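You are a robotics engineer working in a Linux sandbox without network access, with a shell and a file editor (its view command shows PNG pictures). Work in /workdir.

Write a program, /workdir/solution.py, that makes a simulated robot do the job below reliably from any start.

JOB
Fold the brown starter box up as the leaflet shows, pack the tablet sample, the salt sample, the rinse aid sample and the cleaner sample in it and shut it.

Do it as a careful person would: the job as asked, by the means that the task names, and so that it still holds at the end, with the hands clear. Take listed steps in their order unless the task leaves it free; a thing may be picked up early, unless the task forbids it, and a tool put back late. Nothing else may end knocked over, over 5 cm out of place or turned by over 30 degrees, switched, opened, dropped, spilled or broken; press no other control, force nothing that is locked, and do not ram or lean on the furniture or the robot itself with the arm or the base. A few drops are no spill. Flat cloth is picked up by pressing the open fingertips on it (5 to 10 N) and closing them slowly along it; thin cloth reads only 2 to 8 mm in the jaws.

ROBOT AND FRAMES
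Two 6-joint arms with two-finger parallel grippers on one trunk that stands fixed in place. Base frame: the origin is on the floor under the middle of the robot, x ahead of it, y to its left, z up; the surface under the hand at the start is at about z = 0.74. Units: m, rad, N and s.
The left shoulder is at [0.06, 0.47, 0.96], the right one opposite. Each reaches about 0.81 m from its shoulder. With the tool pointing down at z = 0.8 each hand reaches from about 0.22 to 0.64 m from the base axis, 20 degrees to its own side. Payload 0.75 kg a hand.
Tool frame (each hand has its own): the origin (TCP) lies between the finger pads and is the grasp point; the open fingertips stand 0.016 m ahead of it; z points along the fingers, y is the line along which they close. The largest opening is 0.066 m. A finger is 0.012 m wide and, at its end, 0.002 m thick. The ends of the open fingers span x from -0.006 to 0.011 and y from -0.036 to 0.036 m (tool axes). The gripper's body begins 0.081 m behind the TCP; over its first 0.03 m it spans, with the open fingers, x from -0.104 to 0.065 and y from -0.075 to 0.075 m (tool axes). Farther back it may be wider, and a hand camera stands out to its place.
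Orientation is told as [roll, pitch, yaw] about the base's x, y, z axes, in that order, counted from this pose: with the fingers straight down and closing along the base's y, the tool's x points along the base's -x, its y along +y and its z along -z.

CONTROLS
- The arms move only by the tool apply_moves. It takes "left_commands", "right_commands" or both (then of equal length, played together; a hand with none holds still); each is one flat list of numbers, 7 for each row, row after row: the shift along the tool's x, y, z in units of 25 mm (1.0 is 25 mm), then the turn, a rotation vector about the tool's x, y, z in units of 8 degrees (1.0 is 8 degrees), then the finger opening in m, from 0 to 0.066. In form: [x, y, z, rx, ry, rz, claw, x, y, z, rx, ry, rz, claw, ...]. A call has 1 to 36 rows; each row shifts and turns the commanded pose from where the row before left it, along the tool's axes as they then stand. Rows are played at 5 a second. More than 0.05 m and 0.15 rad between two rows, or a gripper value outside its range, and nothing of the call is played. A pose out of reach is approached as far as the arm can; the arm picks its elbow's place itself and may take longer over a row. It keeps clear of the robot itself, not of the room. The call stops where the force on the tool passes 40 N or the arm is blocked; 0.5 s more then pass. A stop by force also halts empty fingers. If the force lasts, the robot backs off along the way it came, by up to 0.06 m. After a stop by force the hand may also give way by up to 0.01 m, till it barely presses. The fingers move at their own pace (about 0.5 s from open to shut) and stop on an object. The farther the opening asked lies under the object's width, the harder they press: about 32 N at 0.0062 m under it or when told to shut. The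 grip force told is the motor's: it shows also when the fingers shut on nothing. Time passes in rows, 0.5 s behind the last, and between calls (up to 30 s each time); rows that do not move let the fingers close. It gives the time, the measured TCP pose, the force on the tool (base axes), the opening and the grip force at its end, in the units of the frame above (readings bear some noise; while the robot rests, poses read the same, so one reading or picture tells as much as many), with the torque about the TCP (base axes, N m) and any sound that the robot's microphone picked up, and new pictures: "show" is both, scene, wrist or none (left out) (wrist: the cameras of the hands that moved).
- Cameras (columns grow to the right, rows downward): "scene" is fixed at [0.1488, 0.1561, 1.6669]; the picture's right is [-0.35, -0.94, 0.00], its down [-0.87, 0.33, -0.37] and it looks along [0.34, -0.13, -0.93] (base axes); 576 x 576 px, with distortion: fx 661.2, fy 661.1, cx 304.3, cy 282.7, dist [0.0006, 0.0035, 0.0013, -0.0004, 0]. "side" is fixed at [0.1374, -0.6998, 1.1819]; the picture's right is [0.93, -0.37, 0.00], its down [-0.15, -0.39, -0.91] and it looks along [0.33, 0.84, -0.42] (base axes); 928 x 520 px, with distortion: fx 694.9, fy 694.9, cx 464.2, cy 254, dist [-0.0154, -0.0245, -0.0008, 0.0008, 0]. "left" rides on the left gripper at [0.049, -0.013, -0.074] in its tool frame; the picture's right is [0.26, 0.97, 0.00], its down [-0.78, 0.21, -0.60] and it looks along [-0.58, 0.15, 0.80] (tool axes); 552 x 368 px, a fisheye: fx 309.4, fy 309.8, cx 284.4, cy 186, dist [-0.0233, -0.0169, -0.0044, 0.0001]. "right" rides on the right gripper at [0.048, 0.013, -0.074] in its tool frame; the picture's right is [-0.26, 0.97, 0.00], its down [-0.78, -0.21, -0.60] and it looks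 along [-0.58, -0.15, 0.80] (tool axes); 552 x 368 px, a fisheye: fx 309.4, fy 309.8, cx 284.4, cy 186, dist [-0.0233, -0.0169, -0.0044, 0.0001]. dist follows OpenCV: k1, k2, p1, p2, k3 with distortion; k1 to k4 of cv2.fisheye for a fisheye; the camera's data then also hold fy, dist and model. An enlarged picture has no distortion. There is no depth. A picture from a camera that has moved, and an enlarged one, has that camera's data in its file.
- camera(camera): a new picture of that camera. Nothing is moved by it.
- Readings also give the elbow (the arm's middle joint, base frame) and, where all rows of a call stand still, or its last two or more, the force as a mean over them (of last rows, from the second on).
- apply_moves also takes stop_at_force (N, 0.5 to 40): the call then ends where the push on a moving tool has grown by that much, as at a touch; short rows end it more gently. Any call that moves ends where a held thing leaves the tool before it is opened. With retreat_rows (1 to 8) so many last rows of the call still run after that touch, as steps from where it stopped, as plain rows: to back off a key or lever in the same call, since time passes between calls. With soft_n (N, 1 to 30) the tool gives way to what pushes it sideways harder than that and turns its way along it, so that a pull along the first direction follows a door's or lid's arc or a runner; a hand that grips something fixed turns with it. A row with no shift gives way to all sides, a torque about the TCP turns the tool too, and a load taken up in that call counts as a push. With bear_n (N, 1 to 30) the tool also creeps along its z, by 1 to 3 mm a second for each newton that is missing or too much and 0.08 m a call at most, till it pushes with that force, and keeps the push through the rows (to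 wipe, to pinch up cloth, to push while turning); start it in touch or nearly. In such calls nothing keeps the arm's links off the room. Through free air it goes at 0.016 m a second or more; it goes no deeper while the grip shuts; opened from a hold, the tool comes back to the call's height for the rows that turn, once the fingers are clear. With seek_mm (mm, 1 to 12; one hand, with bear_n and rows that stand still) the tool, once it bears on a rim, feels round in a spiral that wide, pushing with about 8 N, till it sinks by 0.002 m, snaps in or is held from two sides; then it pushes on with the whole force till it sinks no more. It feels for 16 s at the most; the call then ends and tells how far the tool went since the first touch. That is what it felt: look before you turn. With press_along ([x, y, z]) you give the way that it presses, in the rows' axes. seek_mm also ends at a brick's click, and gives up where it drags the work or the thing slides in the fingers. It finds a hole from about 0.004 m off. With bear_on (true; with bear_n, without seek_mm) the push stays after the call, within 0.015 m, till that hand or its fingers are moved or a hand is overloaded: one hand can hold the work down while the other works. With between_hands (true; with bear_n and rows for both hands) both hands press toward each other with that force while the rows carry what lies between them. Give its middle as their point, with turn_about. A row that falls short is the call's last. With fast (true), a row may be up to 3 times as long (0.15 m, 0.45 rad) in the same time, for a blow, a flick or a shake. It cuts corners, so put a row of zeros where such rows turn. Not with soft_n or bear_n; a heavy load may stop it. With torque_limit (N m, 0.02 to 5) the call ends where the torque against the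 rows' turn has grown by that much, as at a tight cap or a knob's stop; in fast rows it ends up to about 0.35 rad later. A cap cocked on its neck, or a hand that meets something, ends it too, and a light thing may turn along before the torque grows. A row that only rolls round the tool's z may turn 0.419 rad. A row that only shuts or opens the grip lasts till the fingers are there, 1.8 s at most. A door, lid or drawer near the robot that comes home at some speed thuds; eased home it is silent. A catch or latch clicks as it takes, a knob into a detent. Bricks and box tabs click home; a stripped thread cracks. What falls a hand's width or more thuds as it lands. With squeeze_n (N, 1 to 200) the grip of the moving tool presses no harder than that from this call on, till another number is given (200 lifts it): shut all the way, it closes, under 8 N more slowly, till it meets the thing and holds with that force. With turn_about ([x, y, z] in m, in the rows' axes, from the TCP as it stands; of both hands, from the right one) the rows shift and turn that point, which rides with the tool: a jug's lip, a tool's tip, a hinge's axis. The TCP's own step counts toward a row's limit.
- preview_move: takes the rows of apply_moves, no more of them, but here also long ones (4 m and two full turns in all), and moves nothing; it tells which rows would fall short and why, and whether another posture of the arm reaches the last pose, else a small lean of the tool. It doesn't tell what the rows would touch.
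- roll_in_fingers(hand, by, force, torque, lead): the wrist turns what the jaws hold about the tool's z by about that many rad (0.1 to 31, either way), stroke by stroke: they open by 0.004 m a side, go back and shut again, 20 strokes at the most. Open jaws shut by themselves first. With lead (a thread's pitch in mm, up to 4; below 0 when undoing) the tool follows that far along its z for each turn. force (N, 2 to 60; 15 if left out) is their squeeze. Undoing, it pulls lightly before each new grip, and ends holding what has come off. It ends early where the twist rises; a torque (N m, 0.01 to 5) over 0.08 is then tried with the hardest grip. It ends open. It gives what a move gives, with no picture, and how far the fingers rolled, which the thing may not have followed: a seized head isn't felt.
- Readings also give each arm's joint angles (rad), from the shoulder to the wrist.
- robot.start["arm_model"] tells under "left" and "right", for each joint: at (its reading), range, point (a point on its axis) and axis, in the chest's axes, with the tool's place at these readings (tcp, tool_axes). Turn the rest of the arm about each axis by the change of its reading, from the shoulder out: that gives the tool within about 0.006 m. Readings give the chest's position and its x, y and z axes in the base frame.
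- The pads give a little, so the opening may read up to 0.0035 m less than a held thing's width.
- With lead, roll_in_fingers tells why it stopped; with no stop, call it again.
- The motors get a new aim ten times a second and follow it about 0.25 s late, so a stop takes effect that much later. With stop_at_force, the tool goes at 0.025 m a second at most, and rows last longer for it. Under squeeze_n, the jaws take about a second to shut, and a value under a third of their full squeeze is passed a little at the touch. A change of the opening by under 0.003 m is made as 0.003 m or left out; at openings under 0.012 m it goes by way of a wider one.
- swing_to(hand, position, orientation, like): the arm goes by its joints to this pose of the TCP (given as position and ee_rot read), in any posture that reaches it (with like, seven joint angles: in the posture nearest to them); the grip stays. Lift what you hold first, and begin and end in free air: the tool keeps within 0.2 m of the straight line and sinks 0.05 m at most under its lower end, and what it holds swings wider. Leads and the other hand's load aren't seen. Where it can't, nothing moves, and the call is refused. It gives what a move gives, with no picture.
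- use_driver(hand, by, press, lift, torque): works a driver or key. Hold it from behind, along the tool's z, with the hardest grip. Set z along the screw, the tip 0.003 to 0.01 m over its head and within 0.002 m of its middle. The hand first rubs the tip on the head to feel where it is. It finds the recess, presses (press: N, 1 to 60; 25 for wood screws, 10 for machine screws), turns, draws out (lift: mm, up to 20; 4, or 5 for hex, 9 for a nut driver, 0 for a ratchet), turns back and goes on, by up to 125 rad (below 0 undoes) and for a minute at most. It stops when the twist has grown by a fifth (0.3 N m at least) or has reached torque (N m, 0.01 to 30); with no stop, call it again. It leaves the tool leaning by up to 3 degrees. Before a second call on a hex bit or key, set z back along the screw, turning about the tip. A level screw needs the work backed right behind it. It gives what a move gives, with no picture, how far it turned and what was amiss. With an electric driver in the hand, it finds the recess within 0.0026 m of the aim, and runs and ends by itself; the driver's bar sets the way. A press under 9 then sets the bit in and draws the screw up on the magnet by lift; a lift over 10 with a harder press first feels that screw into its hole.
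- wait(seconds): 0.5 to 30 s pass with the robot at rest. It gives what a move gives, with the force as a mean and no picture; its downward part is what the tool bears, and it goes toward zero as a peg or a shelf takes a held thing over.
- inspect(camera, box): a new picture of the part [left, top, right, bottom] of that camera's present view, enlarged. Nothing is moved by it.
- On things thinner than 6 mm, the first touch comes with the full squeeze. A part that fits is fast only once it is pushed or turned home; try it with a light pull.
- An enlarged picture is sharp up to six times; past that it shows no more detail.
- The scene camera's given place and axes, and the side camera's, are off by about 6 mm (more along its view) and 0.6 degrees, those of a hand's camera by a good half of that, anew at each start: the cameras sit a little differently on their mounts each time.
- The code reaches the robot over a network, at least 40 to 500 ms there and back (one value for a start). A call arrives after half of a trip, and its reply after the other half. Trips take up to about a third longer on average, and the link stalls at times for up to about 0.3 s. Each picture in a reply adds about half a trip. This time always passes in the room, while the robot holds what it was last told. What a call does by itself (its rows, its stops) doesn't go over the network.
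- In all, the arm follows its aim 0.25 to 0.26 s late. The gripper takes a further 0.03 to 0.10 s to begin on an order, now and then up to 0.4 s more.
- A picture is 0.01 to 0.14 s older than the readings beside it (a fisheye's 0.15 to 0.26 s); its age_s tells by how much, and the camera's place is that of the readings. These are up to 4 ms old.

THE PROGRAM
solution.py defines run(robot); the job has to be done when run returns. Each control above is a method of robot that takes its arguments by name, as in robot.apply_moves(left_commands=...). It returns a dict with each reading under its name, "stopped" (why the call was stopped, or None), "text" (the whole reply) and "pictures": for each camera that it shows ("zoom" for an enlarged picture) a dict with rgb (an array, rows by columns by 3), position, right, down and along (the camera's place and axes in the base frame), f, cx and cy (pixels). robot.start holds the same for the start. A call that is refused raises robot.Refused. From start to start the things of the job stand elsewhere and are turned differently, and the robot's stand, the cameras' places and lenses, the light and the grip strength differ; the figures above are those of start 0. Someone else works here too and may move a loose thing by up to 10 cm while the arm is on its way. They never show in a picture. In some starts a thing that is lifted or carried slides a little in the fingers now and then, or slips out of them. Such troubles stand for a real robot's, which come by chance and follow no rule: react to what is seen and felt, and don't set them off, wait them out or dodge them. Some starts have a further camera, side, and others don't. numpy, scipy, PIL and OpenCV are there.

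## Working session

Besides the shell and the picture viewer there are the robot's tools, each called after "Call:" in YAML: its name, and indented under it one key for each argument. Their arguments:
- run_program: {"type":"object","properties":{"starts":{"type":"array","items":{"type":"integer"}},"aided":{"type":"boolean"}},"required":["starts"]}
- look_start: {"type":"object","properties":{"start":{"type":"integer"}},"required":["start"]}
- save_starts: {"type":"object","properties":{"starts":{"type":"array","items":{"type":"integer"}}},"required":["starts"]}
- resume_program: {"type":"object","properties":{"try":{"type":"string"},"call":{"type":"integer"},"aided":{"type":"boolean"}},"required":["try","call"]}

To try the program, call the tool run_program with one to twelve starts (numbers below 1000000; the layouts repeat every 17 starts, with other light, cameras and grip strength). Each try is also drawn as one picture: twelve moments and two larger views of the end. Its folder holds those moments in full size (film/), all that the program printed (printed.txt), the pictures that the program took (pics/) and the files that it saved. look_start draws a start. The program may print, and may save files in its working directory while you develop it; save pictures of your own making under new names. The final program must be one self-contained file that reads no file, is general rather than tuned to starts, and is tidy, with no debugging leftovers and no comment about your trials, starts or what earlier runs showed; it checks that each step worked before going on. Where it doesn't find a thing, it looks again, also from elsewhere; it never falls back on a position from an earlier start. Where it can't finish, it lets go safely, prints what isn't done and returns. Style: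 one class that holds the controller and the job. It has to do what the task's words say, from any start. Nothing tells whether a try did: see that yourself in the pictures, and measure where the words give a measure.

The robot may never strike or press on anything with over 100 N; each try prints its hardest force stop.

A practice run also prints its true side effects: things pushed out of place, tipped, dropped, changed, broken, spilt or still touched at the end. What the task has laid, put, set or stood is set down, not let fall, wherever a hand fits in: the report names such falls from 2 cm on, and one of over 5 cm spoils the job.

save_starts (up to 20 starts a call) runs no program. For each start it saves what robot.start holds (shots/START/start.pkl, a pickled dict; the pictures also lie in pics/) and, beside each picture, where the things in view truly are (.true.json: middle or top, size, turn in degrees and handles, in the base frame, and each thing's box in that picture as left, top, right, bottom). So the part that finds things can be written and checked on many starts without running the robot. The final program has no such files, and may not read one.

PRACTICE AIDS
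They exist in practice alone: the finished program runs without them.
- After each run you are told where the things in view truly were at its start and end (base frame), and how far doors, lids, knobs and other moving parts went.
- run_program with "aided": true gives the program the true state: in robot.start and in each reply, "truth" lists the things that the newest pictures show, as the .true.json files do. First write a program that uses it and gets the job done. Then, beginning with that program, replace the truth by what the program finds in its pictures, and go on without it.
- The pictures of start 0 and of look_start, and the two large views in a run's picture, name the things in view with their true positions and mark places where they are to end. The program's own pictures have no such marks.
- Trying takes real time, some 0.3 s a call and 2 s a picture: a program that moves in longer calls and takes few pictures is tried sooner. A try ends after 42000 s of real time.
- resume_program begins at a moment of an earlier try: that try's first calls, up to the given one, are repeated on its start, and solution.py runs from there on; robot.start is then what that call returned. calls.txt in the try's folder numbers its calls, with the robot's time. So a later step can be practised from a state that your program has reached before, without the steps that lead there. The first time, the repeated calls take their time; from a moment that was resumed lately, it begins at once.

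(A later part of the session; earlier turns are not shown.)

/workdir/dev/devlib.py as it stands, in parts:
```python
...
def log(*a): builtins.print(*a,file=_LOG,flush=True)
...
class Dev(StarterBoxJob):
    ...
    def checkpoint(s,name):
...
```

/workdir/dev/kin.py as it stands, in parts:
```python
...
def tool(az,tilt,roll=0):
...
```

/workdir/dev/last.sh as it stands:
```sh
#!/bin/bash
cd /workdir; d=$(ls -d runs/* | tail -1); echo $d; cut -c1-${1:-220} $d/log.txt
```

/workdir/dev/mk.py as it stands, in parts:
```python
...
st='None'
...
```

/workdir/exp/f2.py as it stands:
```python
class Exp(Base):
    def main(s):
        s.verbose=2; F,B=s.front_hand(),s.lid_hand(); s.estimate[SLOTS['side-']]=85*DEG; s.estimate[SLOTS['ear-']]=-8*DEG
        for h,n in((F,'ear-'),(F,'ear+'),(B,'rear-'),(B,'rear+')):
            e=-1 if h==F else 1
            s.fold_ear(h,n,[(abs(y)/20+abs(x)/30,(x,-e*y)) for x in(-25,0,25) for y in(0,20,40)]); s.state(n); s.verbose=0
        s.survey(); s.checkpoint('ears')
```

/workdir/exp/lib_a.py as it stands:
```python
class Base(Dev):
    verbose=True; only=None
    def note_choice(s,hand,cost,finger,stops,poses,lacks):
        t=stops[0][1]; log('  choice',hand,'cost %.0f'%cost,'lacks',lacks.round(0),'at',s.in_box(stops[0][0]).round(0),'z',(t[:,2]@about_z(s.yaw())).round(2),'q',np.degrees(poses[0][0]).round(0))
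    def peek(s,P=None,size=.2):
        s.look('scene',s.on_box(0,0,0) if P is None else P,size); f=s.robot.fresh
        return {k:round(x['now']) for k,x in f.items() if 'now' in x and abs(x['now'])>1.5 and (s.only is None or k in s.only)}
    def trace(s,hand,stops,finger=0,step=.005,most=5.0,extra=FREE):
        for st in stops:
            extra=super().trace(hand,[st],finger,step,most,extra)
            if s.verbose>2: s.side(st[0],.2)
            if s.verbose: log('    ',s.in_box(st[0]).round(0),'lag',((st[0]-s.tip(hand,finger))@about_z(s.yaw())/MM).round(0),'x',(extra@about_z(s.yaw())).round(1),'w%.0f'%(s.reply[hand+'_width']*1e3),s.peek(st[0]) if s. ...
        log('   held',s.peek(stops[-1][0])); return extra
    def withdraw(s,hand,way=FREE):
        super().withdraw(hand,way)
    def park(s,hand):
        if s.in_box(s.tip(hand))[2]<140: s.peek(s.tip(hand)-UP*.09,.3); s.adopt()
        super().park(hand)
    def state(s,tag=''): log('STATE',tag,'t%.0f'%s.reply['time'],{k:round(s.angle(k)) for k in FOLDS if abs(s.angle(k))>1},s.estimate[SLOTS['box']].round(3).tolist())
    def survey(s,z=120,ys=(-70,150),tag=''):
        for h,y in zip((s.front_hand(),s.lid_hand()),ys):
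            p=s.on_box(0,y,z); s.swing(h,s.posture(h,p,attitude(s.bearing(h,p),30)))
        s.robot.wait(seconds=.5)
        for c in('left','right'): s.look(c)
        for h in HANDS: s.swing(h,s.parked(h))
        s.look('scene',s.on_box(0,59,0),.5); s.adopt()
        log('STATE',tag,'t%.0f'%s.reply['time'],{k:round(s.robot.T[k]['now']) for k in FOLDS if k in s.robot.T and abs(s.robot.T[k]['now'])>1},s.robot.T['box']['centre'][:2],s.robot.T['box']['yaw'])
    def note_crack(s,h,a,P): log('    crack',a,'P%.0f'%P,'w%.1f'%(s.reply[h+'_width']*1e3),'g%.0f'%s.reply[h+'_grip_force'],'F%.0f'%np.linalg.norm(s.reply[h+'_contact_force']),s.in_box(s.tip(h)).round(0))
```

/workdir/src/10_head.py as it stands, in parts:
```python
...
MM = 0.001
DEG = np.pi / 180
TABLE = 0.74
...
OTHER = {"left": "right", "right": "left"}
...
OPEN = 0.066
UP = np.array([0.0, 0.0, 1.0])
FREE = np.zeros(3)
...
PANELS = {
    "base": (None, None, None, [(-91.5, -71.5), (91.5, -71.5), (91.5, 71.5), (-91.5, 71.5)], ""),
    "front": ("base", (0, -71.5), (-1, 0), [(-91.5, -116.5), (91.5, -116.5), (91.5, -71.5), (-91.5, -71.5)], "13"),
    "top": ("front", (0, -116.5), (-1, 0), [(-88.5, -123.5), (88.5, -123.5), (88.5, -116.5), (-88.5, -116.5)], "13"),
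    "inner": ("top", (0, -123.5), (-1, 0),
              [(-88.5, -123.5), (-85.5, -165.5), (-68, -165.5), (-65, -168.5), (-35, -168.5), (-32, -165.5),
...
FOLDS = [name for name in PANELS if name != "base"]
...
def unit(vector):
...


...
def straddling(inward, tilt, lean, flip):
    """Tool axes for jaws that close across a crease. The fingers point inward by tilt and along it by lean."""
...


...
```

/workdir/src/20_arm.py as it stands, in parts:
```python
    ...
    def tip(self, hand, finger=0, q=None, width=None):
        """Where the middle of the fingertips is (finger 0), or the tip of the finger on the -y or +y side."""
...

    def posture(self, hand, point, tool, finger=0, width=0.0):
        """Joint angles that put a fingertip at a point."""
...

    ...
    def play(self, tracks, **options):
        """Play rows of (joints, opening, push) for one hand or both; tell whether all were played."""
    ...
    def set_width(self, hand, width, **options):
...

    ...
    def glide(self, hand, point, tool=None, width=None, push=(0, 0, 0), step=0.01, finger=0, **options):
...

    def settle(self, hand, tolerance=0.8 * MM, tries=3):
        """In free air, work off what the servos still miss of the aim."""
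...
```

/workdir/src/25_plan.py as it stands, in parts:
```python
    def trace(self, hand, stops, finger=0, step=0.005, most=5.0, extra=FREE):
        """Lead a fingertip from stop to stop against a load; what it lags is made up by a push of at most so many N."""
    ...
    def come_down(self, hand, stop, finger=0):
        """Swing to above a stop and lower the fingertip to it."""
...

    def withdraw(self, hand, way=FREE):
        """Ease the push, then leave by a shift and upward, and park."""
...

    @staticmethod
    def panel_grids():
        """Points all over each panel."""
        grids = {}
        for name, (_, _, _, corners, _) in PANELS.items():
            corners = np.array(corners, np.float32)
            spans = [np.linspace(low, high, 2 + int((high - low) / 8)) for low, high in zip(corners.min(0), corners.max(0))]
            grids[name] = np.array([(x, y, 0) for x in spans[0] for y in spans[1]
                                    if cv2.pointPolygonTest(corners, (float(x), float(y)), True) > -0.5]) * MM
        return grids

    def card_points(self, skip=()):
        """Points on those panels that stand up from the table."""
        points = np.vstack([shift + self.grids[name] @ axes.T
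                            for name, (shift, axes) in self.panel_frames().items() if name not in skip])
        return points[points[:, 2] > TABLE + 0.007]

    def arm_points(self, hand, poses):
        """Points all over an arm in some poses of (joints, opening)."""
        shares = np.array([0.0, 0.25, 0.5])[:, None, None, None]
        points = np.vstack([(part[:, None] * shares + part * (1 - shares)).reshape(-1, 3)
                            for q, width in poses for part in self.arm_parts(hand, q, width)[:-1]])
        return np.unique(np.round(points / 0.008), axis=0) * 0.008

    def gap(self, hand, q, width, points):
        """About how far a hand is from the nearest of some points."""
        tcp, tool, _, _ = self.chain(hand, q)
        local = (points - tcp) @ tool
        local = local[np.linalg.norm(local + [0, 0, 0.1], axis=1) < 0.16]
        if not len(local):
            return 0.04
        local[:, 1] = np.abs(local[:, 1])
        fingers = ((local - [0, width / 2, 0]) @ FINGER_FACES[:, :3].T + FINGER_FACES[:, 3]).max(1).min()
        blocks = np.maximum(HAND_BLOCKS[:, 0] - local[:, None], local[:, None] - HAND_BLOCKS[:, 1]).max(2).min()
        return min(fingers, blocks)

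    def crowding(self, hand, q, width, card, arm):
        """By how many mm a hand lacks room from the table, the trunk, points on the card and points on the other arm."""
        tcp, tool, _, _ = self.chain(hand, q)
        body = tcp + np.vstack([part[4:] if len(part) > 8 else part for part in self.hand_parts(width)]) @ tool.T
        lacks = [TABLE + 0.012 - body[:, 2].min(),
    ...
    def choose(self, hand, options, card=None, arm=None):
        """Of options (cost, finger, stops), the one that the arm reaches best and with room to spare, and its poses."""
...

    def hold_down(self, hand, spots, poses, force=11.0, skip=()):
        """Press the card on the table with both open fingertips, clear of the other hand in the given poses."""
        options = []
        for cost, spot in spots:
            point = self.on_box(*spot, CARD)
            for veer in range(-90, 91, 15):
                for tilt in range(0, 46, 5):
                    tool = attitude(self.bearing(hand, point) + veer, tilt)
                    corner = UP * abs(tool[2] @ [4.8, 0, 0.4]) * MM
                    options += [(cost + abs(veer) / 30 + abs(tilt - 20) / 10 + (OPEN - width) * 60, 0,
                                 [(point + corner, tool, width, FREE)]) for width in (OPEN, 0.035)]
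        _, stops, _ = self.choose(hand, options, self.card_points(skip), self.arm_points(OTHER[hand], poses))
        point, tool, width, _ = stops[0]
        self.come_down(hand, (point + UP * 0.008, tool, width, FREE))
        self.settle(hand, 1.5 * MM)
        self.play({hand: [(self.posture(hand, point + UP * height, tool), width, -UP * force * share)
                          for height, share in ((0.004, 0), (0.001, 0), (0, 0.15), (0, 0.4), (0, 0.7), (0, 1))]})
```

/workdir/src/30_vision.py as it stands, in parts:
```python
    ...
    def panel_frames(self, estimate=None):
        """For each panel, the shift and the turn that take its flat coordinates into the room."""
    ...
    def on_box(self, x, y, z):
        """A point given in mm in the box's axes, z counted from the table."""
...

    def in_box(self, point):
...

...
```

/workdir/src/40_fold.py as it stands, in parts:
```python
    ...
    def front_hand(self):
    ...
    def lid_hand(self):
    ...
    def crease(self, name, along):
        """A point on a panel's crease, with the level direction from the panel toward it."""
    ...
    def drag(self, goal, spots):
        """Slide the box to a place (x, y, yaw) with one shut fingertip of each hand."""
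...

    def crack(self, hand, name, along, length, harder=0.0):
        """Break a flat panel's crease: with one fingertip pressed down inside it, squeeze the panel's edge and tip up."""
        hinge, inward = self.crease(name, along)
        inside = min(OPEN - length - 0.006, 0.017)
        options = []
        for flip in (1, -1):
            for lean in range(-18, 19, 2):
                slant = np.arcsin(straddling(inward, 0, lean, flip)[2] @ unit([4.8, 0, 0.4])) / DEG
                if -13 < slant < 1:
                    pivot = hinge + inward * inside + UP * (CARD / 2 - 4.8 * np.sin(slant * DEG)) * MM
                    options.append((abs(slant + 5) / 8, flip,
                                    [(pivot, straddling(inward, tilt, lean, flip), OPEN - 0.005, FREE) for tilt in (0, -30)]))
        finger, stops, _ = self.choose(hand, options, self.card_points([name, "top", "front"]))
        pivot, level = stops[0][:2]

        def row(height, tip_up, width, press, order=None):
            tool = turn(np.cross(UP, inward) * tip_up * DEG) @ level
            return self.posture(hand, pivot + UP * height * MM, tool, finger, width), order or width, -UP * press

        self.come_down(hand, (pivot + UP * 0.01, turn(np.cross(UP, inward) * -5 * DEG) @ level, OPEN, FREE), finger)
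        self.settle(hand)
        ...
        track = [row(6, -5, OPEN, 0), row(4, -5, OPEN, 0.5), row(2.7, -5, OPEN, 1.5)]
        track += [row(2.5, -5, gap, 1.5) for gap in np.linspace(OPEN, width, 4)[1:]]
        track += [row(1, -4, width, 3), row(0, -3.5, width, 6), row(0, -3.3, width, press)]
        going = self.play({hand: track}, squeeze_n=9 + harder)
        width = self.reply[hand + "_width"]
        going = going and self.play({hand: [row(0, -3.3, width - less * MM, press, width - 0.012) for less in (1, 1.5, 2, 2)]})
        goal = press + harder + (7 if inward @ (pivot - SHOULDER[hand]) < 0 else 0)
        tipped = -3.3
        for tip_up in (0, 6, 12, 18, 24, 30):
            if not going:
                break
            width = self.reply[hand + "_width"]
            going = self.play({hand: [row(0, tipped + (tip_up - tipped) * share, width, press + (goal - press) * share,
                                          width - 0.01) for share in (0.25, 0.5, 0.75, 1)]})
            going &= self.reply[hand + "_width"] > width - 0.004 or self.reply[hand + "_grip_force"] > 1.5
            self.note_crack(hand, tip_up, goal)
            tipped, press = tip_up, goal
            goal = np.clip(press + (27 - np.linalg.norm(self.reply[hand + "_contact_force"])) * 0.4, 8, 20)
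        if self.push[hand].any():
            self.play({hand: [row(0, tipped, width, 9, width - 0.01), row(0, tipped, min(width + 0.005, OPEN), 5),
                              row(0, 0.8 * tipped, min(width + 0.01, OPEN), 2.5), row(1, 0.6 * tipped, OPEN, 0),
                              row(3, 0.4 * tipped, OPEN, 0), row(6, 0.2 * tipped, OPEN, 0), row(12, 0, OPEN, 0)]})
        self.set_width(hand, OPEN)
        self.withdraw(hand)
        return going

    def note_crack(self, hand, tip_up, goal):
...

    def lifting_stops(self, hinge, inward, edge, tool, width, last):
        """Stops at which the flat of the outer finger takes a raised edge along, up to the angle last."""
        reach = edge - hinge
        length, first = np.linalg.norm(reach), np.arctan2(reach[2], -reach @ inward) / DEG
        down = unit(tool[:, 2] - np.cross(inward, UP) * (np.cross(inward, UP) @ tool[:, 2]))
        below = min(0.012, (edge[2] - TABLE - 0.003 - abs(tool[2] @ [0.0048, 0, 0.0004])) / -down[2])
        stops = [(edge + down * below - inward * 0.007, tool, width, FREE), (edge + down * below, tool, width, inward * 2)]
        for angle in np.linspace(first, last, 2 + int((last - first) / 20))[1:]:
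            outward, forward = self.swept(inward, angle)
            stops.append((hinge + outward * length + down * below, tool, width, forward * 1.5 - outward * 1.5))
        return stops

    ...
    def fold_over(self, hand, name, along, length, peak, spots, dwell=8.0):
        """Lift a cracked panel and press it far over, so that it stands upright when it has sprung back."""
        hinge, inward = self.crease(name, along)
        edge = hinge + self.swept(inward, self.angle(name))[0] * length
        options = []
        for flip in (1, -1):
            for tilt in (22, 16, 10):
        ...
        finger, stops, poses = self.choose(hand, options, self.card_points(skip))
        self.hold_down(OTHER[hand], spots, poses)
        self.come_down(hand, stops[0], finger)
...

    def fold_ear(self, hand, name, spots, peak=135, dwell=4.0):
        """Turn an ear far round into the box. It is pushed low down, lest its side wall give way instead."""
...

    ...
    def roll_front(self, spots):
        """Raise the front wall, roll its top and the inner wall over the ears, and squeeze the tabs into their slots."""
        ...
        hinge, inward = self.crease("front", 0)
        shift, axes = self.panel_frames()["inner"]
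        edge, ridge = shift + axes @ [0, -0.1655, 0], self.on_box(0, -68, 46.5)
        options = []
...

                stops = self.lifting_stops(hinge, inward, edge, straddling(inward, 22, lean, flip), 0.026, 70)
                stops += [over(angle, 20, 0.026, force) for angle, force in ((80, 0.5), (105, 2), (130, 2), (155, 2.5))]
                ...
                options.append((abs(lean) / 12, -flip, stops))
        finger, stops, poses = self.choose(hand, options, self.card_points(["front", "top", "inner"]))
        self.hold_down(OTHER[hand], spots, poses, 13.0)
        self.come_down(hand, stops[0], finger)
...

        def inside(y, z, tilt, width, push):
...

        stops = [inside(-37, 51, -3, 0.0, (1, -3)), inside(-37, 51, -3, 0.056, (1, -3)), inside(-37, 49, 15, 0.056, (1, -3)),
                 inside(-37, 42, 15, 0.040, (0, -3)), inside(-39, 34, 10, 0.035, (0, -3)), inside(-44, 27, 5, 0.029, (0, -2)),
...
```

```bash
cd /workdir; dev/last.sh 200
```

```text
runs/033_start3
  choice left cost 0 lacks [0. 0. 0. 0.] at [  -0. -171.    3.] z [-0.    0.37 -0.93] q [-33.  31. 112. -38.  30.  -3.]
  choice right cost 40 lacks [0. 0. 8. 7.] at [ 0. 40.  7.] z [ 0.08 -0.7  -0.71] q [  40.   47.   90.   71.   40. -115.]
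     [  -0. -164.    3.] lag [-2.  1.  1.] x [-0.6  0.5 -0.4] w27 {'inner': -2, 'top': 5, 'side+': 85}
     [  -0. -158.   30.] lag [ -5. -10.  -3.] x [-0.7 -1.2 -0.8] w27 {'top': 9, 'side+': 85}
     [  -0. -145.   54.] lag [-1. -2.  1.] x [-0.5 -1.9 -0.1] w27 {'top': 9, 'side+': 85}
     [  -0. -126.   73.] lag [-0.  1.  1.] x [-0.5 -1.9  0.1] w27 {'top': 9, 'side+': 85, 'side-': 74}
     [  -0. -102.   86.] lag [-0.  3.  4.] x [-0.5 -1.8  1.1] w27 {'top': 9, 'side+': 85, 'side-': 74}
     [  0. -76.  77.] lag [ 2.  1. -2.] x [-0.3 -1.7  0.6] w27 {'side+': 85, 'top': 9, 'side-': 74}
     [ -0. -63.  77.] lag [-5. -5.  0.] x [-0.4 -2.5  1. ] w27 {'side+': 85, 'side-': 74, 'top': 9}
     [  0. -50.  72.] lag [1. 2. 1.] x [-0.4 -2.4  1.3] w27 {'side+': 85, 'side-': 74, 'top': 9}
     [ -0. -41.  62.] lag [2. 5. 3.] x [-0.5 -1.7  1.7] w27 {'side+': 85, 'side-': 74, 'top': 9}
     [  0. -37.  49.] lag [3. 8. 5.] x [-0.6 -0.7  2.4] w27 {'top': 9, 'side+': 85, 'side-': 74}
     [ -0. -37.  41.] lag [4. 5. 2.] x [-0.6 -0.1  2.5] w20 {'top': 9, 'side+': 85, 'side-': 74}
     [ -0. -37.  41.] lag [2. 1. 0.] x [-0.4 -0.1  2.6] w0 {'top': 9, 'side+': 85, 'side-': 74}
   held {'top': 9, 'side+': 85, 'side-': 74}
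     [  0. -37.  51.] lag [ 2.  4. -1.] x [-0.9  1.   1.9] w0 {'top': 9, 'side+': 85, 'side-': 74}
     [  0. -37.  51.] lag [-5. -6.  1.] x [-0.7 -0.1  2.7] w56 {'top': 9, 'side+': 85, 'side-': 74}
     [  0. -37.  49.] lag [-1. -2.  1.] x [-0.5 -0.8  3.3] w56 {'top': 9, 'side+': 85, 'side-': 74}
     [  0. -37.  42.] lag [3. 3. 1.] x [-0.3 -0.4  3.4] w40 {'top': 9, 'side+': 85, 'side-': 74}
     [ -0. -39.  34.] lag [ 1.  3. -1.] x [-0.7  0.3  2.7] w34 {'top': 9, 'side+': 85, 'side-': 74}
     [ -0. -44.  27.] lag [ 2.  0. -2.] x [-0.6  0.4  2. ] w28 {'top': 9, 'side+': 85, 'side-': 74}
     [  0. -51.  21.] lag [ 2. -1. -4.] x [-0.6  0.5  0.8] w22 {'top': 9, 'side+': 85, 'side-': 74}
     [  0. -57.  18.] lag [ 0. -1. -3.] x [-0.6  0.5 -0.1] w15 {'top': 9, 'side+': 85, 'side-': 74}
   held {'top': 9, 'side+': 85, 'side-': 74}
    crack 0 P0 w0.0 g23 F14 [  2. -68.  18.]
STATE  t796 {'top': 9, 'side+': 85, 'ear+': 82, 'rear+': 82, 'side-': 74, 'ear-': 76, 'rear-': 79, 'wing-': 20} [0.392, 0.02, -3.107]
STATE  t804 {'top': 9, 'side+': 85, 'ear+': 82, 'rear+': 82, 'side-': 74, 'ear-': 76, 'rear-': 79, 'wing-': 20} [0.392, 0.02] -178.0
CHECKPOINT front call 537 t 804.2
```

```bash
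cd /workdir; python3 - <<'E'
s=open('src/40_fold.py').read()
# deeper crack with dwell
s=s.replace("def crack(self, hand, name, along, length, harder=0.0):","def crack(self, hand, name, along, length, most=30, harder=0.0):")
s=s.replace("for tilt in (0, -30)]","for tilt in (0, -most)]").replace("for tip_up in (0, 6, 12, 18, 24, 30):","for tip_up in range(0, most + 1, 6):")
s=s.replace("        if self.push[hand].any():\n","        if going:\n            self.reply = self.robot.wait(seconds=2.5)\n        if self.push[hand].any():\n")
a=s.index("    def lifting_stops"); b=s.index("    def fold_ear")
s=s[:a]+'''    @staticmethod
    def swept(inward, angle):
        """Along a panel that is folded by an angle, and the way that it moves on."""
        c, s = np.cos(angle * DEG), np.sin(angle * DEG)
        return UP * s - inward * c, UP * c + inward * s

    def lifting_stops(self, hinge, inward, edge, tool, width):
        """Stops at which the flat of the outer finger takes a raised edge along till its panel is steep."""
        reach = edge - hinge
        length, first = np.linalg.norm(reach), np.arctan2(reach[2], -reach @ inward) / DEG
        down = unit(tool[:, 2] - np.cross(inward, UP) * (np.cross(inward, UP) @ tool[:, 2]))
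        below = min(0.013, (edge[2] - TABLE - 0.002 - abs(tool[2] @ [0.0048, 0, 0.0004])) / -down[2])
        stops = [(edge + down * below - inward * 0.008, tool, width, FREE)]
        for angle in (first, *np.arange(first + 12, 65, 18), max(72, first + 5)):
            outward, forward = self.swept(inward, angle)
            bite = np.interp(angle, (20, 60), (4.5, 1.0))
            stops.append((hinge + outward * length + down * below, tool, width, forward * (angle > first) * 1.5 - outward * bite))
        return stops

    def fold_over(self, hand, name, along, edge, peak, spots, dwell=8.0):
        """Lift a cracked panel by its edge and press it far over, for it to stand up when it has sprung back."""
        hinge, inward = self.crease(name, along)
        radius, options = np.linalg.norm(edge - hinge) - 0.012, []
        for flip in (1, -1):
            for tilt in (28, 22, 16, 10):
                for lean in range(-40, 41, 4):
                    stops = self.lifting_stops(hinge, inward, edge, straddling(inward, tilt, lean, flip), OPEN)
                    for angle in (*np.arange(95, peak - 5, 22), peak, peak):
                        outward, forward = self.swept(inward, angle)
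                        stops.append((hinge + outward * radius - forward * 0.003,
                                      straddling(inward, min(tilt, 15), lean, flip), OPEN, forward * 0.07 / radius))
                    options.append(((28 - tilt) / 3 + abs(lean) / 12, -flip, stops))
        finger, stops, poses = self.choose(hand, options, self.card_points(self.carried(name)))
        self.hold_down(OTHER[hand], spots, poses)
        self.come_down(hand, stops[0], finger)
        self.settle(hand)
        self.glide(hand, *stops[1], 0.003, finger)
        self.trace(hand, stops[2:], finger, 0.004)
        self.reply = self.robot.wait(seconds=dwell)
        self.withdraw(hand, UP * 0.025 - inward * 0.02)
        self.withdraw(OTHER[hand])

    def carried(self, name):
        """A panel and all that hang on it."""
        return [name] + [other for child in FOLDS if PANELS[child][0] == name for other in self.carried(child)]

    def on_panel(self, name, x, y):
        shift, axes = self.panel_frames()[name]
        return shift + axes @ [x * MM, y * MM, 0]

'''+s[b:]
s=s.replace("self.card_points([name, \"top\", \"front\"])","self.card_points(self.carried(\"front\") + [name])")
s=s.replace('''        shift, axes = self.panel_frames()["inner"]
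        edge, ridge = shift + axes @ [0, -0.1655, 0], self.on_box(0, -68, 46.5)''','''        edge, ridge = self.on_panel("inner", 0, -165.5), self.on_box(0, -68, 46.5)''')
s=s.replace("straddling(inward, 22, lean, flip), 0.026, 70)","straddling(inward, 28, lean, flip), 0.026)")
s=s.replace('self.card_points(["front", "top", "inner"])','self.card_points(self.carried("front"))').replace("spots, poses, 13.0)","spots, poses)")
open('src/40_fold.py','w').write(s)
s=open('src/25_plan.py').read()
s=s.replace("for width in (OPEN, 0.035)]","for width in (OPEN, 0.035, 0.01)]").replace("force=11.0","force=13.0")
open('src/25_plan.py','w').write(s)
E
cat > exp/f3.py <<'E'
class Exp(Base):
    def main(s):
        s.verbose=2; F,B=s.front_hand(),s.lid_hand(); s.only=('front','top','inner','side-','side+','back')
        s.drag(np.array([.39,0.0,np.pi]),{F:(0,-30),B:(0,170)}); s.state()
        s.note_crack=lambda *a:None; s.crack(F,'inner',0,.042,36); s.state('crack')
        s.fold_over(F,'front',0,s.on_panel('inner',0,-165.5),88,[(abs(y+10)/8+abs(x)/10,(x,y)) for x in(0,) for y in(-10,0,10,20,30)],4); s.state()
        s.checkpoint('raised')
        if s.angle('front')<30: return
        s.roll_front([(abs(y-40)/8+abs(x)/10,(x,y)) for x in(-15,0,15) for y in(40,50,58)])
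        s.state(); s.survey(); s.checkpoint('front')
E
python3 dev/mk.py exp/f3.py 032 cracked
```

```text
resume runs/032_start3 call 466
```

Call:
resume_program:
  try: "032_start3"
  call: 466
  aided: true

```text
start 3: the program ran to its end; ended at 839 s after 68 calls; force stops 0; side effects: none; picture: runs/034_start3/film.png
truly, at the start (base frame, m): brown starter box middle [0.395, -0.025, 0.741], turned 179.0 degrees; tablet sample middle [0.606, -0.083, 0.749], turned 175.0 degrees; brown starter box inside top [0.395, -0.026, 0.743], turned 179.0 degrees; salt sample middle [0.604, 0.042, 0.749], turned -166.0 degrees; rinse aid sample middle [0.677, -0.167, 0.749], turned -104.0 degrees; cleaner sample middle [0.595, -0.258, 0.749], turned 136.0 degrees; brown starter box front wall middle [0.396, 0.07, 0.741], turned to -0.0 degrees (shut 90.0, open 0.0); brown starter box wall top middle [0.396, 0.096, 0.741], turned to -0.0 degrees (shut 90.0, open 0.0); brown starter box right front ear middle [0.282, 0.074, 0.741], turned to -0.0 degrees (shut 90.0, open 0.0); brown starter box lid middle [0.392, -0.208, 0.741], turned to -0.0 degrees (shut 90.0, open 0.0); brown starter box inner wall middle [0.397, 0.121, 0.741], turned to 0.0 degrees (shut 90.0, open 0.0); brown starter box right side middle [0.28, -0.023, 0.741], turned to 0.0 degrees (shut 90.0, open 0.0); brown starter box lid flap middle [0.391, -0.292, 0.741], turned to 0.0 degrees (shut 90.0, open 0.0); brown starter box right lid wing middle [0.288, -0.209, 0.741], turned to 0.0 degrees (shut 90.0, open 0.0); brown starter box back wall middle [0.393, -0.119, 0.741], turned to -0.0 degrees (shut 90.0, open 0.0); brass hose adapter middle [0.358, 0.212, 0.759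], turned -90.0 degrees
truly, at the end (base frame, m): brown starter box middle [0.395, -0.002, 0.742], turned 179.0 degrees; tablet sample middle [0.606, -0.083, 0.749], turned 175.0 degrees; brown starter box inside top [0.395, -0.004, 0.743], turned 179.0 degrees; salt sample middle [0.604, 0.042, 0.749], turned -166.0 degrees; rinse aid sample middle [0.677, -0.167, 0.749], turned -104.0 degrees; cleaner sample middle [0.595, -0.258, 0.749], turned 136.0 degrees; green flow restrictor middle [0.353, 0.33, 0.746], turned -90.0 degrees; inlet valve body middle [0.452, 0.44, 0.765], turned -90.0 degrees; yellow strainer middle [0.348, 0.275, 0.75], turned -90.0 degrees; orange coil middle [0.446, 0.311, 0.755], turned -95.0 degrees; bamboo tray middle [0.423, -0.563, 0.751], turned -90.0 degrees; steel plunger middle [0.433, 0.588, 0.765], turned -90.0 degrees; brown starter box lid flap middle [0.392, -0.27, 0.742], turned to 0.2 degrees (shut 90.0, open 0.0); brass hose adapter middle [0.358, 0.214, 0.759], turned -89.0 degrees; plunger block middle [0.433, 0.61, 0.748], turned -90.0 degrees; blue coil middle [0.446, 0.229, 0.755], turned -83.0 degrees
truly, parts that move: brown starter box front wall turns from 90 (shut) to 0 (open) degrees: -0 at the start, -0.1 to 68.2 on the way, 36.3 at the end; brown starter box wall top turns from 90 (shut) to 0 (open) degrees: -0 at the start, -0 to 36.7 on the way, 17.2 at the end; brown starter box right front ear turns from 90 (shut) to 0 (open) degrees: -0 at the start, -0 to 85.7 on the way, 82 at the end; brown starter box lid turns from 90 (shut) to 0 (open) degrees: -0 at the start, -0 to -0 on the way, -0 at the end; brown starter box inner wall turns from 90 (shut) to 0 (open) degrees: 0 at the start, -1.2 to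 14.2 on the way, 0.8 at the end; brown starter box right side turns from 90 (shut) to 0 (open) degrees: 0 at the start, 0 to 85.2 on the way, 83.4 at the end; brown starter box lid flap turns from 90 (shut) to 0 (open) degrees: 0 at the start, 0 to 0.2 on the way, 0.2 at the end; brown starter box right lid wing turns from 90 (shut) to 0 (open) degrees: 0 at the start, 0 to 0.1 on the way, 0.1 at the end
EXC
```

```bash
cd /workdir; dev/last.sh 170
```

```text
runs/034_start3
  choice left cost 0 lacks [0. 0. 0. 0.] at [ -0. -30.   3.] z [-0.15  0.21 -0.97] q [-52.  43.  86.  -0.  36.   1.]
  choice right cost 0 lacks [0. 0. 0. 0.] at [  0. 170.   3.] z [-0.2  -0.17 -0.97] q [ 44.  33. 106.  -0.  26.   1.]
STATE  t760 {'top': 7, 'inner': -1, 'side+': 85, 'ear+': 82, 'rear+': 82, 'side-': 74, 'ear-': 76, 'rear-': 79, 'wing-': 20} [0.39, 0.0, -3.142]
  choice left cost 0 lacks [0. 0. 0. 0.] at [  -0. -106.    4.] z [-0.07  0.   -1.  ] q [-46.  39.  92.   4.  46. -49.]
STATE crack t795 {'top': 16, 'side+': 85, 'ear+': 82, 'rear+': 82, 'side-': 74, 'ear-': 76, 'rear-': 79, 'wing-': 20} [0.393, -0.004, 3.124]
  choice left cost 0 lacks [0. 0. 0. 0.] at [   0. -166.    3.] z [ 0.    0.47 -0.88] q [-35.  34. 105. -46.  33.   3.]
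  choice right cost 12 lacks [0. 0. 0. 0.] at [-0. 30.  7.] z [ 0.11 -0.7  -0.71] q [  39.   46.   93.   73.   39. -117.]
     [   0. -153.   22.] lag [ -9. -17.  -2.] x [ 0.8 -3.8  1.9] w66 {'inner': 5, 'top': 27, 'front': 13, 'side+': 85, 'side-': 74}
     [  -0. -139.   47.] lag [-3. -1.  2.] x [ 0.5 -3.9  2.5] w66 {'inner': 6, 'top': 28, 'front': 20, 'side+': 85, 'side-': 74}
     [  -0. -118.   67.] lag [4. 7. 2.] x [ 0.2 -2.5  2.1] w66 {'inner': 7, 'top': 30, 'front': 34, 'side+': 85, 'side-': 74}
     [ -0. -94.  79.] lag [ 5.  4. -1.] x [ 0.3 -1.7  1.5] w66 {'inner': 7, 'top': 31, 'front': 53, 'side+': 84, 'side-': 74}
     [ -0. -77.  83.] lag [ 5.  4. -1.] x [ 0.3 -1.   0.8] w66 {'inner': 7, 'top': 30, 'front': 66, 'side+': 84, 'side-': 74}
     [ -0. -77.  83.] lag [ 5.  3. -2.] x [ 0.7 -0.8  0.4] w66 {'inner': 7, 'top': 30, 'front': 68, 'side+': 83, 'side-': 74}
   held {'inner': 7, 'top': 30, 'front': 68, 'side+': 83, 'side-': 74}
STATE  t839 {'front': 36, 'top': 17, 'side+': 83, 'ear+': 82, 'rear+': 82, 'side-': 74, 'ear-': 76, 'rear-': 79, 'wing-': 20} [0.395, -0.002, 3.124]
Traceback (most recent call last):
  File "solution.py", line 1131, in devrun
    try: d.main()
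         ~~~~~~^^
  File "solution.py", line 1169, in main
    s.checkpoint('raised')
    ~~~~~~~~~~~~^^^^^^^^^^
  File "solution.py", line 1094, in checkpoint
    open(f'ck_{name}.pkl','wb').write(pickle.dumps(st)); log('CHECKPOINT',name,'call',s.robot.n,'t',s.reply['time'])
                                      ~~~~~~~~~~~~^^^^
AttributeError: Can't get local object 'Exp.main.<locals>.<lambda>'
```

```bash
cd /workdir; python3 - <<'E'
s=open('src/40_fold.py').read()
s=s.replace("def fold_over(self, hand, name, along, edge, peak, spots, dwell=8.0):","def fold_over(self, hand, name, along, edge, peak, spots, dwell=8.0, width=0.03):")
s=s.replace("straddling(inward, tilt, lean, flip), OPEN)\n                    for angle","straddling(inward, tilt, lean, flip), width)\n                    for angle").replace("lean, flip), OPEN, forward * 0.07","lean, flip), width, forward * 0.07")
open('src/40_fold.py','w').write(s)
s=open('exp/lib_a.py').read()
s=s.replace("    def note_crack(s,h,a,P): log(","    def note_crack(s,h,a,P):\n        if s.cracks or not P: log(").replace("only=None","only=None; cracks=False")
open('exp/lib_a.py','w').write(s)
s=open('exp/f3.py').read()
s=s.replace("s.note_crack=lambda *a:None; ","").replace(",88,",",100,").replace("s.verbose=2","s.verbose=0").replace("        s.roll_front","        s.verbose=2; s.roll_front")
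open('exp/f3.py','w').write(s)
E
python3 dev/mk.py exp/f3.py 032 cracked
```

```text
resume runs/032_start3 call 466
```

Call:
resume_program:
  try: "032_start3"
  call: 466
  aided: true

```text
start 3: the program ran to its end; ended at 903 s after 124 calls; force stops 0; side effects: none; picture: runs/035_start3/film.png
truly, at the start (base frame, m): brown starter box middle [0.395, -0.025, 0.741], turned 179.0 degrees; tablet sample middle [0.606, -0.083, 0.749], turned 175.0 degrees; brown starter box inside top [0.395, -0.026, 0.743], turned 179.0 degrees; salt sample middle [0.604, 0.042, 0.749], turned -166.0 degrees; rinse aid sample middle [0.677, -0.167, 0.749], turned -104.0 degrees; cleaner sample middle [0.595, -0.258, 0.749], turned 136.0 degrees; brown starter box front wall middle [0.396, 0.07, 0.741], turned to -0.0 degrees (shut 90.0, open 0.0); brown starter box wall top middle [0.396, 0.096, 0.741], turned to -0.0 degrees (shut 90.0, open 0.0); brown starter box right front ear middle [0.282, 0.074, 0.741], turned to -0.0 degrees (shut 90.0, open 0.0); brown starter box lid middle [0.392, -0.208, 0.741], turned to -0.0 degrees (shut 90.0, open 0.0); brown starter box inner wall middle [0.397, 0.121, 0.741], turned to 0.0 degrees (shut 90.0, open 0.0); brown starter box right side middle [0.28, -0.023, 0.741], turned to 0.0 degrees (shut 90.0, open 0.0); brown starter box lid flap middle [0.391, -0.292, 0.741], turned to 0.0 degrees (shut 90.0, open 0.0); brown starter box right lid wing middle [0.288, -0.209, 0.741], turned to 0.0 degrees (shut 90.0, open 0.0); brown starter box back wall middle [0.393, -0.119, 0.741], turned to -0.0 degrees (shut 90.0, open 0.0); brass hose adapter middle [0.358, 0.212, 0.759], turned -90.0 degrees
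truly, at the end (base frame, m): brown starter box middle [0.394, 0.004, 0.742], turned -180.0 degrees; tablet sample middle [0.606, -0.083, 0.749], turned 175.0 degrees; brown starter box inside top [0.394, 0.002, 0.743], turned -180.0 degrees; salt sample middle [0.604, 0.042, 0.749], turned -166.0 degrees; rinse aid sample middle [0.677, -0.167, 0.749], turned -104.0 degrees; cleaner sample middle [0.595, -0.258, 0.749], turned 136.0 degrees; green flow restrictor middle [0.353, 0.33, 0.746], turned -90.0 degrees; inlet valve body middle [0.452, 0.44, 0.765], turned -90.0 degrees; yellow strainer middle [0.348, 0.275, 0.75], turned -90.0 degrees; orange coil middle [0.446, 0.311, 0.755], turned -95.0 degrees; bamboo tray middle [0.423, -0.563, 0.751], turned -90.0 degrees; steel plunger middle [0.433, 0.588, 0.765], turned -90.0 degrees; brown starter box lid flap middle [0.394, -0.264, 0.742], turned to 0.2 degrees (shut 90.0, open 0.0); brass hose adapter middle [0.358, 0.214, 0.759], turned -89.0 degrees; plunger block middle [0.433, 0.61, 0.748], turned -90.0 degrees; blue coil middle [0.446, 0.229, 0.755], turned -83.0 degrees
truly, parts that move: brown starter box front wall turns from 90 (shut) to 0 (open) degrees: -0 at the start, -0.1 to 91.6 on the way, 51 at the end; brown starter box wall top turns from 90 (shut) to 0 (open) degrees: -0 at the start, -0 to 98.1 on the way, 56.6 at the end; brown starter box right front ear turns from 90 (shut) to 0 (open) degrees: -0 at the start, -0 to 99.6 on the way, 85.1 at the end; brown starter box lid turns from 90 (shut) to 0 (open) degrees: -0 at the start, -0 to 0.1 on the way, 0.1 at the end; brown starter box inner wall turns from 90 (shut) to 0 (open) degrees: 0 at the start, -1.2 to 61.5 on the way, 33.1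 at the end; brown starter box right side turns from 90 (shut) to 0 (open) degrees: 0 at the start, 0 to 90 on the way, 87.4 at the end; brown starter box lid flap turns from 90 (shut) to 0 (open) degrees: 0 at the start, 0 to 0.2 on the way, 0.2 at the end; brown starter box right lid wing turns from 90 (shut) to 0 (open) degrees: 0 at the start, 0 to 0.1 on the way, 0.1 at the end
```

```bash
cd /workdir; dev/last.sh 170 | tail -n +6
```

```text
STATE crack t795 {'top': 15, 'side+': 85, 'ear+': 82, 'rear+': 82, 'side-': 74, 'ear-': 76, 'rear-': 79, 'wing-': 20} [0.393, -0.005, 3.124]
  choice left cost 0 lacks [0. 0. 0. 0.] at [   0. -166.    2.] z [ 0.    0.47 -0.88] q [-33.  34. 107. -48.  32.   8.]
  choice right cost 7 lacks [0. 0. 0. 0.] at [0. 0. 7.] z [-0.06 -0.7  -0.71] q [  45.   45.   95.   85.   27. -115.]
   held {'inner': 7, 'top': 29, 'front': 80, 'side+': 83, 'side-': 74}
STATE  t838 {'front': 44, 'top': 17, 'side+': 83, 'ear+': 82, 'rear+': 82, 'side-': 74, 'ear-': 76, 'rear-': 79, 'wing-': 20} [0.395, -0.003, 3.124]
CHECKPOINT raised call 527 t 837.6
  choice left cost 0 lacks [0. 0. 0. 0.] at [   0. -129.   65.] z [ 0.    0.47 -0.88] q [-37.  29. 101. -37.  39.  -8.]
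  choice right cost 8 lacks [0. 0. 0. 0.] at [ 0. 50.  7.] z [-0.09 -0.7  -0.71] q [  41.   41.  105.   95.   28. -127.]
     [   0. -121.   65.] lag [-1. -1.  2.] x [ 0.3 -0.6  0.8] w27 {'top': 17, 'front': 45, 'side+': 83, 'side-': 74}
     [ -0. -94.  78.] lag [-1. -2. -1.] x [ 0.2 -0.8  0.5] w27 {'top': 19, 'front': 67, 'side+': 82, 'side-': 74}
     [  0. -76.  77.] lag [ 0. -2. -3.] x [ 0.2 -0.9 -0.3] w27 {'inner': 3, 'top': 22, 'front': 77, 'side+': 82, 'side-': 74}
     [  0. -63.  77.] lag [-2. -2. -1.] x [ 0.2 -1.3 -0.5] w27 {'inner': 3, 'top': 23, 'front': 87, 'side+': 82, 'side-': 74}
     [  0. -50.  72.] lag [-2. -1. -1.] x [ 0.  -1.4 -0.6] w27 {'inner': 8, 'top': 32, 'front': 91, 'side+': 82, 'side-': 75}
     [ -0. -41.  62.] lag [-2. -2.  0.] x [ 0.  -1.7 -0.5] w27 {'inner': 12, 'top': 52, 'front': 92, 'side+': 82, 'side-': 79}
     [ -0. -37.  49.] lag [-2.  1.  2.] x [-0.2 -1.6 -0.2] w27 {'inner': 22, 'top': 72, 'front': 89, 'side+': 86, 'side-': 86}
     [  0. -37.  41.] lag [-1.  3.  3.] x [-0.7 -1.   0.2] w20 {'inner': 20, 'top': 92, 'front': 86, 'side+': 89, 'side-': 89}
     [  0. -37.  41.] lag [3. 2. 2.] x [-0.3 -1.1  0.8] w0 {'inner': 16, 'top': 92, 'front': 86, 'side-': 89, 'side+': 89}
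   held {'inner': 16, 'top': 92, 'front': 86, 'side-': 89, 'side+': 89}
     [ -0. -37.  51.] lag [4. 4. 2.] x [-0.1 -0.7  1.2] w0 {'inner': 14, 'top': 80, 'front': 84, 'side+': 89, 'side-': 88}
     [ -0. -37.  51.] lag [ 2. -1. -1.] x [ 0.5 -1.4  1.3] w56 {'inner': 14, 'top': 85, 'front': 74, 'side+': 88, 'side-': 87}
     [ -0. -37.  49.] lag [ 1.  0. -3.] x [ 0.2 -0.9  0.3] w56 {'inner': 16, 'top': 85, 'front': 73, 'side+': 88, 'side-': 87}
     [ -0. -37.  42.] lag [ 1.  6. -0.] x [-0.7  0.8 -0.9] w40 {'top': 90, 'inner': 20, 'front': 78, 'side+': 90, 'side-': 90}
     [  0. -39.  34.] lag [2. 2. 1.] x [-0.5  0.7 -0.5] w35 {'top': 90, 'inner': 32, 'front': 86, 'side+': 90, 'side-': 90}
   STOP call 568 stopped in row 2 (left hand): the held thing left the tool; the commanded pose is now the measured one
     [ -0. -44.  27.] lag [ 2.  2. -2.] x [-0.3  0.9 -1. ] w27 {'top': 98, 'inner': 34, 'front': 90, 'side+': 90, 'side-': 90}
     [  0. -51.  21.] lag [ 3. -0. -2.] x [ 0.   0.7 -1.4] w22 {'top': 98, 'inner': 52, 'front': 90, 'side+': 90, 'side-': 90}
     [  0. -57.  18.] lag [ 3. -3. -3.] x [ 0.7  0.1 -1.9] w19 {'top': 98, 'inner': 58, 'front': 90, 'side+': 90, 'side-': 90}
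   held {'top': 98, 'inner': 58, 'front': 90, 'side+': 90, 'side-': 90}
    crack 0 P0 w17.7 g33 F15 [ -2. -65.  22.]
STATE  t895 {'front': 51, 'top': 57, 'inner': 33, 'side+': 87, 'ear+': 85, 'rear+': 82, 'side-': 85, 'ear-': 83, 'rear-': 79, 'wing-': 20} [0.394, 0.004, -3.142]
STATE  t903 {'front': 51, 'top': 57, 'inner': 33, 'side+': 87, 'ear+': 85, 'rear+': 82, 'side-': 85, 'ear-': 83, 'rear-': 79, 'wing-': 20} [0.394, 0.004] -180.0
CHECKPOINT front call 590 t 903.1
```

```bash
cd /workdir; python3 - <<'E'
s=open('src/40_fold.py').read()
a=s.index("        stops = [inside(-37, 51, -3, 0.0")
s=s[:a]+'''        stops = [inside(-37, 51, -3, 0.0, (1, -3)), inside(-37, 51, -3, 0.06, (1, -3)), inside(-37, 49, 15, 0.06, (1, -3)),
                 inside(-36, 42, 15, 0.041, (0, -3)), inside(-36, 32, 8, 0.038, (0, -3)),
                 inside(-38.5, 22, 0, 0.035, (0, -2)), inside(-43, 15, -5, 0.030, (0, -1)), inside(-47, 12, -5, 0.026, (0, 0))]
        self.play({hand: [(self.aim[hand], 0.0, self.push[hand])]}, squeeze_n=200)
        self.trace(hand, stops, -finger, extra=extra)
        self.clamp(hand, finger, inside)
        self.set_width(hand, 0.03)
        self.withdraw(hand)
        self.withdraw(OTHER[hand])
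'''
open('src/40_fold.py','w').write(s)
E
cat > exp/f4.py <<'E'
class Exp(Base):
    def clamp(s,h,f,inside):
        s.checkpoint('clamp'); 
        def go(tilt,w,cmd):
            p,t,_,_=inside(-73,14,tilt,w,(0,0)); q0=s.aim[h]; q=s.posture(h,p,t,f,w)
            s.play({h:[(q0+(q-q0)*a,cmd,FREE) for a in(.33,.66,1,1)]})
            log('  tilt',tilt,'cmd',cmd,'w%.1f'%(s.reply[h+'_width']*1e3),'g%.0f'%s.reply[h+'_grip_force'],s.in_box(s.tip(h,-f)).round(0),s.peek(p))
        go(-5,.022,.019)
        for t in(0,5,10,15,20,10,0): go(t,s.reply[h+'_width'],0.0)
    def main(s):
        s.verbose=0; F,B=s.front_hand(),s.lid_hand(); s.only=('front','top','inner')
        s.roll_front([(abs(y-40)/8+abs(x)/10,(x,y)) for x in(-15,0,15) for y in(40,50,58)])
        s.state(); s.survey(); s.checkpoint('front')
E
python3 dev/mk.py exp/f4.py 035 raised
```

```text
resume runs/035_start3 call 527
```

Call:
resume_program:
  try: "035_start3"
  call: 527
  aided: true

```text
start 3: the program ran to its end; ended at 910 s after 57 calls; force stops 2, the hardest at 40 N; side effects: none; picture: runs/036_start3/film.png
truly, at the start (base frame, m): brown starter box middle [0.395, -0.025, 0.741], turned 179.0 degrees; tablet sample middle [0.606, -0.083, 0.749], turned 175.0 degrees; brown starter box inside top [0.395, -0.026, 0.743], turned 179.0 degrees; salt sample middle [0.604, 0.042, 0.749], turned -166.0 degrees; rinse aid sample middle [0.677, -0.167, 0.749], turned -104.0 degrees; cleaner sample middle [0.595, -0.258, 0.749], turned 136.0 degrees; brown starter box front wall middle [0.396, 0.07, 0.741], turned to -0.0 degrees (shut 90.0, open 0.0); brown starter box wall top middle [0.396, 0.096, 0.741], turned to -0.0 degrees (shut 90.0, open 0.0);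 brown starter box right front ear middle [0.282, 0.074, 0.741], turned to -0.0 degrees (shut 90.0, open 0.0); brown starter box lid middle [0.392, -0.208, 0.741], turned to -0.0 degrees (shut 90.0, open 0.0); brown starter box inner wall middle [0.397, 0.121, 0.741], turned to 0.0 degrees (shut 90.0, open 0.0); brown starter box right side middle [0.28, -0.023, 0.741], turned to 0.0 degrees (shut 90.0, open 0.0); brown starter box lid flap middle [0.391, -0.292, 0.741], turned to 0.0 degrees (shut 90.0, open 0.0); brown starter box right lid wing middle [0.288, -0.209, 0.741], turned to 0.0 degrees (shut 90.0, open 0.0); brown starter box back wall middle [0.393, -0.119, 0.741], turned to -0.0 degrees (shut 90.0, open 0.0); brass hose adapter middle [0.358, 0.212, 0.759], turned -90.0 degrees
truly, at the end (base frame, m): brown starter box middle [0.388, 0.028, 0.741], turned 177.0 degrees; tablet sample middle [0.606, -0.083, 0.749], turned 175.0 degrees; brown starter box inside top [0.388, 0.026, 0.743], turned 177.0 degrees; salt sample middle [0.604, 0.042, 0.749], turned -166.0 degrees; rinse aid sample middle [0.677, -0.167, 0.749], turned -104.0 degrees; cleaner sample middle [0.595, -0.258, 0.749], turned 136.0 degrees; green flow restrictor middle [0.353, 0.33, 0.746], turned -90.0 degrees; inlet valve body middle [0.452, 0.44, 0.765], turned -90.0 degrees; yellow strainer middle [0.348, 0.275, 0.75], turned -90.0 degrees; orange coil middle [0.446, 0.311, 0.755], turned -95.0 degrees; bamboo tray middle [0.423, -0.563, 0.751], turned -90.0 degrees; steel plunger middle [0.433, 0.588, 0.765], turned -90.0 degrees; brown starter box lid flap middle [0.372, -0.24, 0.742], turned to 0.2 degrees (shut 90.0, open 0.0); brass hose adapter middle [0.358, 0.214,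 0.759], turned -89.0 degrees; plunger block middle [0.433, 0.61, 0.748], turned -90.0 degrees; blue coil middle [0.446, 0.229, 0.755], turned -83.0 degrees
truly, parts that move: brown starter box front wall turns from 90 (shut) to 0 (open) degrees: -0 at the start, -0.1 to 91.4 on the way, 51.6 at the end; brown starter box wall top turns from 90 (shut) to 0 (open) degrees: -0 at the start, -0 to 98.5 on the way, 57.6 at the end; brown starter box right front ear turns from 90 (shut) to 0 (open) degrees: -0 at the start, -0 to 98 on the way, 85.2 at the end; brown starter box lid turns from 90 (shut) to 0 (open) degrees: -0 at the start, -0 to -0 on the way, 0 at the end; brown starter box inner wall turns from 90 (shut) to 0 (open) degrees: 0 at the start, -9.3 to 59.6 on the way, 30.3 at the end; brown starter box right side turns from 90 (shut) to 0 (open) degrees: 0 at the start, 0 to 90.1 on the way, 87.4 at the end; brown starter box lid flap turns from 90 (shut) to 0 (open) degrees: 0 at the start, 0 to 0.2 on the way, 0.2 at the end; brown starter box right lid wing turns from 90 (shut) to 0 (open) degrees: 0 at the start, 0 to 0.1 on the way, 0.1 at the end
```

```bash
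cd /workdir; dev/last.sh 170 | tail -n +4
```

```text
   held {'inner': 14, 'top': 93, 'front': 86}
   STOP call 551 stopped in row 3 (left hand): the force on the tool passed its limit at 40 N (the readings are from after the stop); the commanded pose is now the mea
   STOP call 552 stopped in row 9 (left hand): the force on the tool passed its limit at 40 N (the readings are from after the stop); the commanded pose is now the mea
   held {'top': 98, 'inner': 59, 'front': 89}
CHECKPOINT clamp call 554 t 878.8
  tilt -5 cmd 0.019 w18.6 g0 [ -4. -40.  33.] {'top': 98, 'inner': 60, 'front': 89}
  tilt 0 cmd 0.0 w0.0 g28 [ -7. -54.  34.] {'top': 98, 'inner': 54, 'front': 91}
  tilt 5 cmd 0.0 w0.0 g28 [ -5. -59.  34.] {'top': 98, 'inner': 50, 'front': 90}
  tilt 10 cmd 0.0 w0.0 g27 [ -5. -59.  35.] {'top': 98, 'inner': 45, 'front': 90}
  tilt 15 cmd 0.0 w0.0 g28 [ -5. -58.  36.] {'top': 97, 'inner': 40, 'front': 90}
  tilt 20 cmd 0.0 w0.0 g28 [ -5. -58.  37.] {'top': 97, 'inner': 36, 'front': 89}
  tilt 10 cmd 0.0 w0.0 g28 [ -5. -59.  35.] {'top': 98, 'inner': 45, 'front': 90}
  tilt 0 cmd 0.0 w0.0 g27 [ -5. -61.  34.] {'top': 98, 'inner': 54, 'front': 90}
STATE  t902 {'front': 52, 'top': 58, 'inner': 30, 'side+': 90, 'ear+': 85, 'rear+': 82, 'side-': 85, 'ear-': 84, 'rear-': 78, 'wing-': 20} [0.388, 0.028, 3.089]
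STATE  t910 {'front': 52, 'top': 58, 'inner': 30, 'side+': 87, 'ear+': 85, 'rear+': 82, 'side-': 85, 'ear-': 84, 'rear-': 78} [0.388, 0.028] 177.0
CHECKPOINT front call 584 t 909.7
```

```bash
cd /workdir; ls runs/036_start3; tail -n 48 runs/036_start3/calls.txt | head -22 | cut -c1-170
```

```text
calls.txt
ck_clamp.pkl
ck_front.pkl
film
film.png
log.txt
pics
printed.txt
solution.py
views.pkl
537 857.3 s apply_moves
538 858.5 s apply_moves
539 859.8 s apply_moves
540 861.0 s apply_moves
541 862.1 s apply_moves
542 863.1 s apply_moves
543 864.3 s apply_moves
544 864.3 s inspect
545 865.2 s apply_moves
546 866.5 s apply_moves
547 868.5 s apply_moves
548 870.3 s apply_moves
549 871.3 s apply_moves
550 872.5 s apply_moves
551 873.7 s apply_moves
552 876.5 s apply_moves
553 878.8 s apply_moves
554 878.9 s inspect
555 880.3 s apply_moves
556 880.4 s inspect
557 881.8 s apply_moves
558 881.9 s inspect
```

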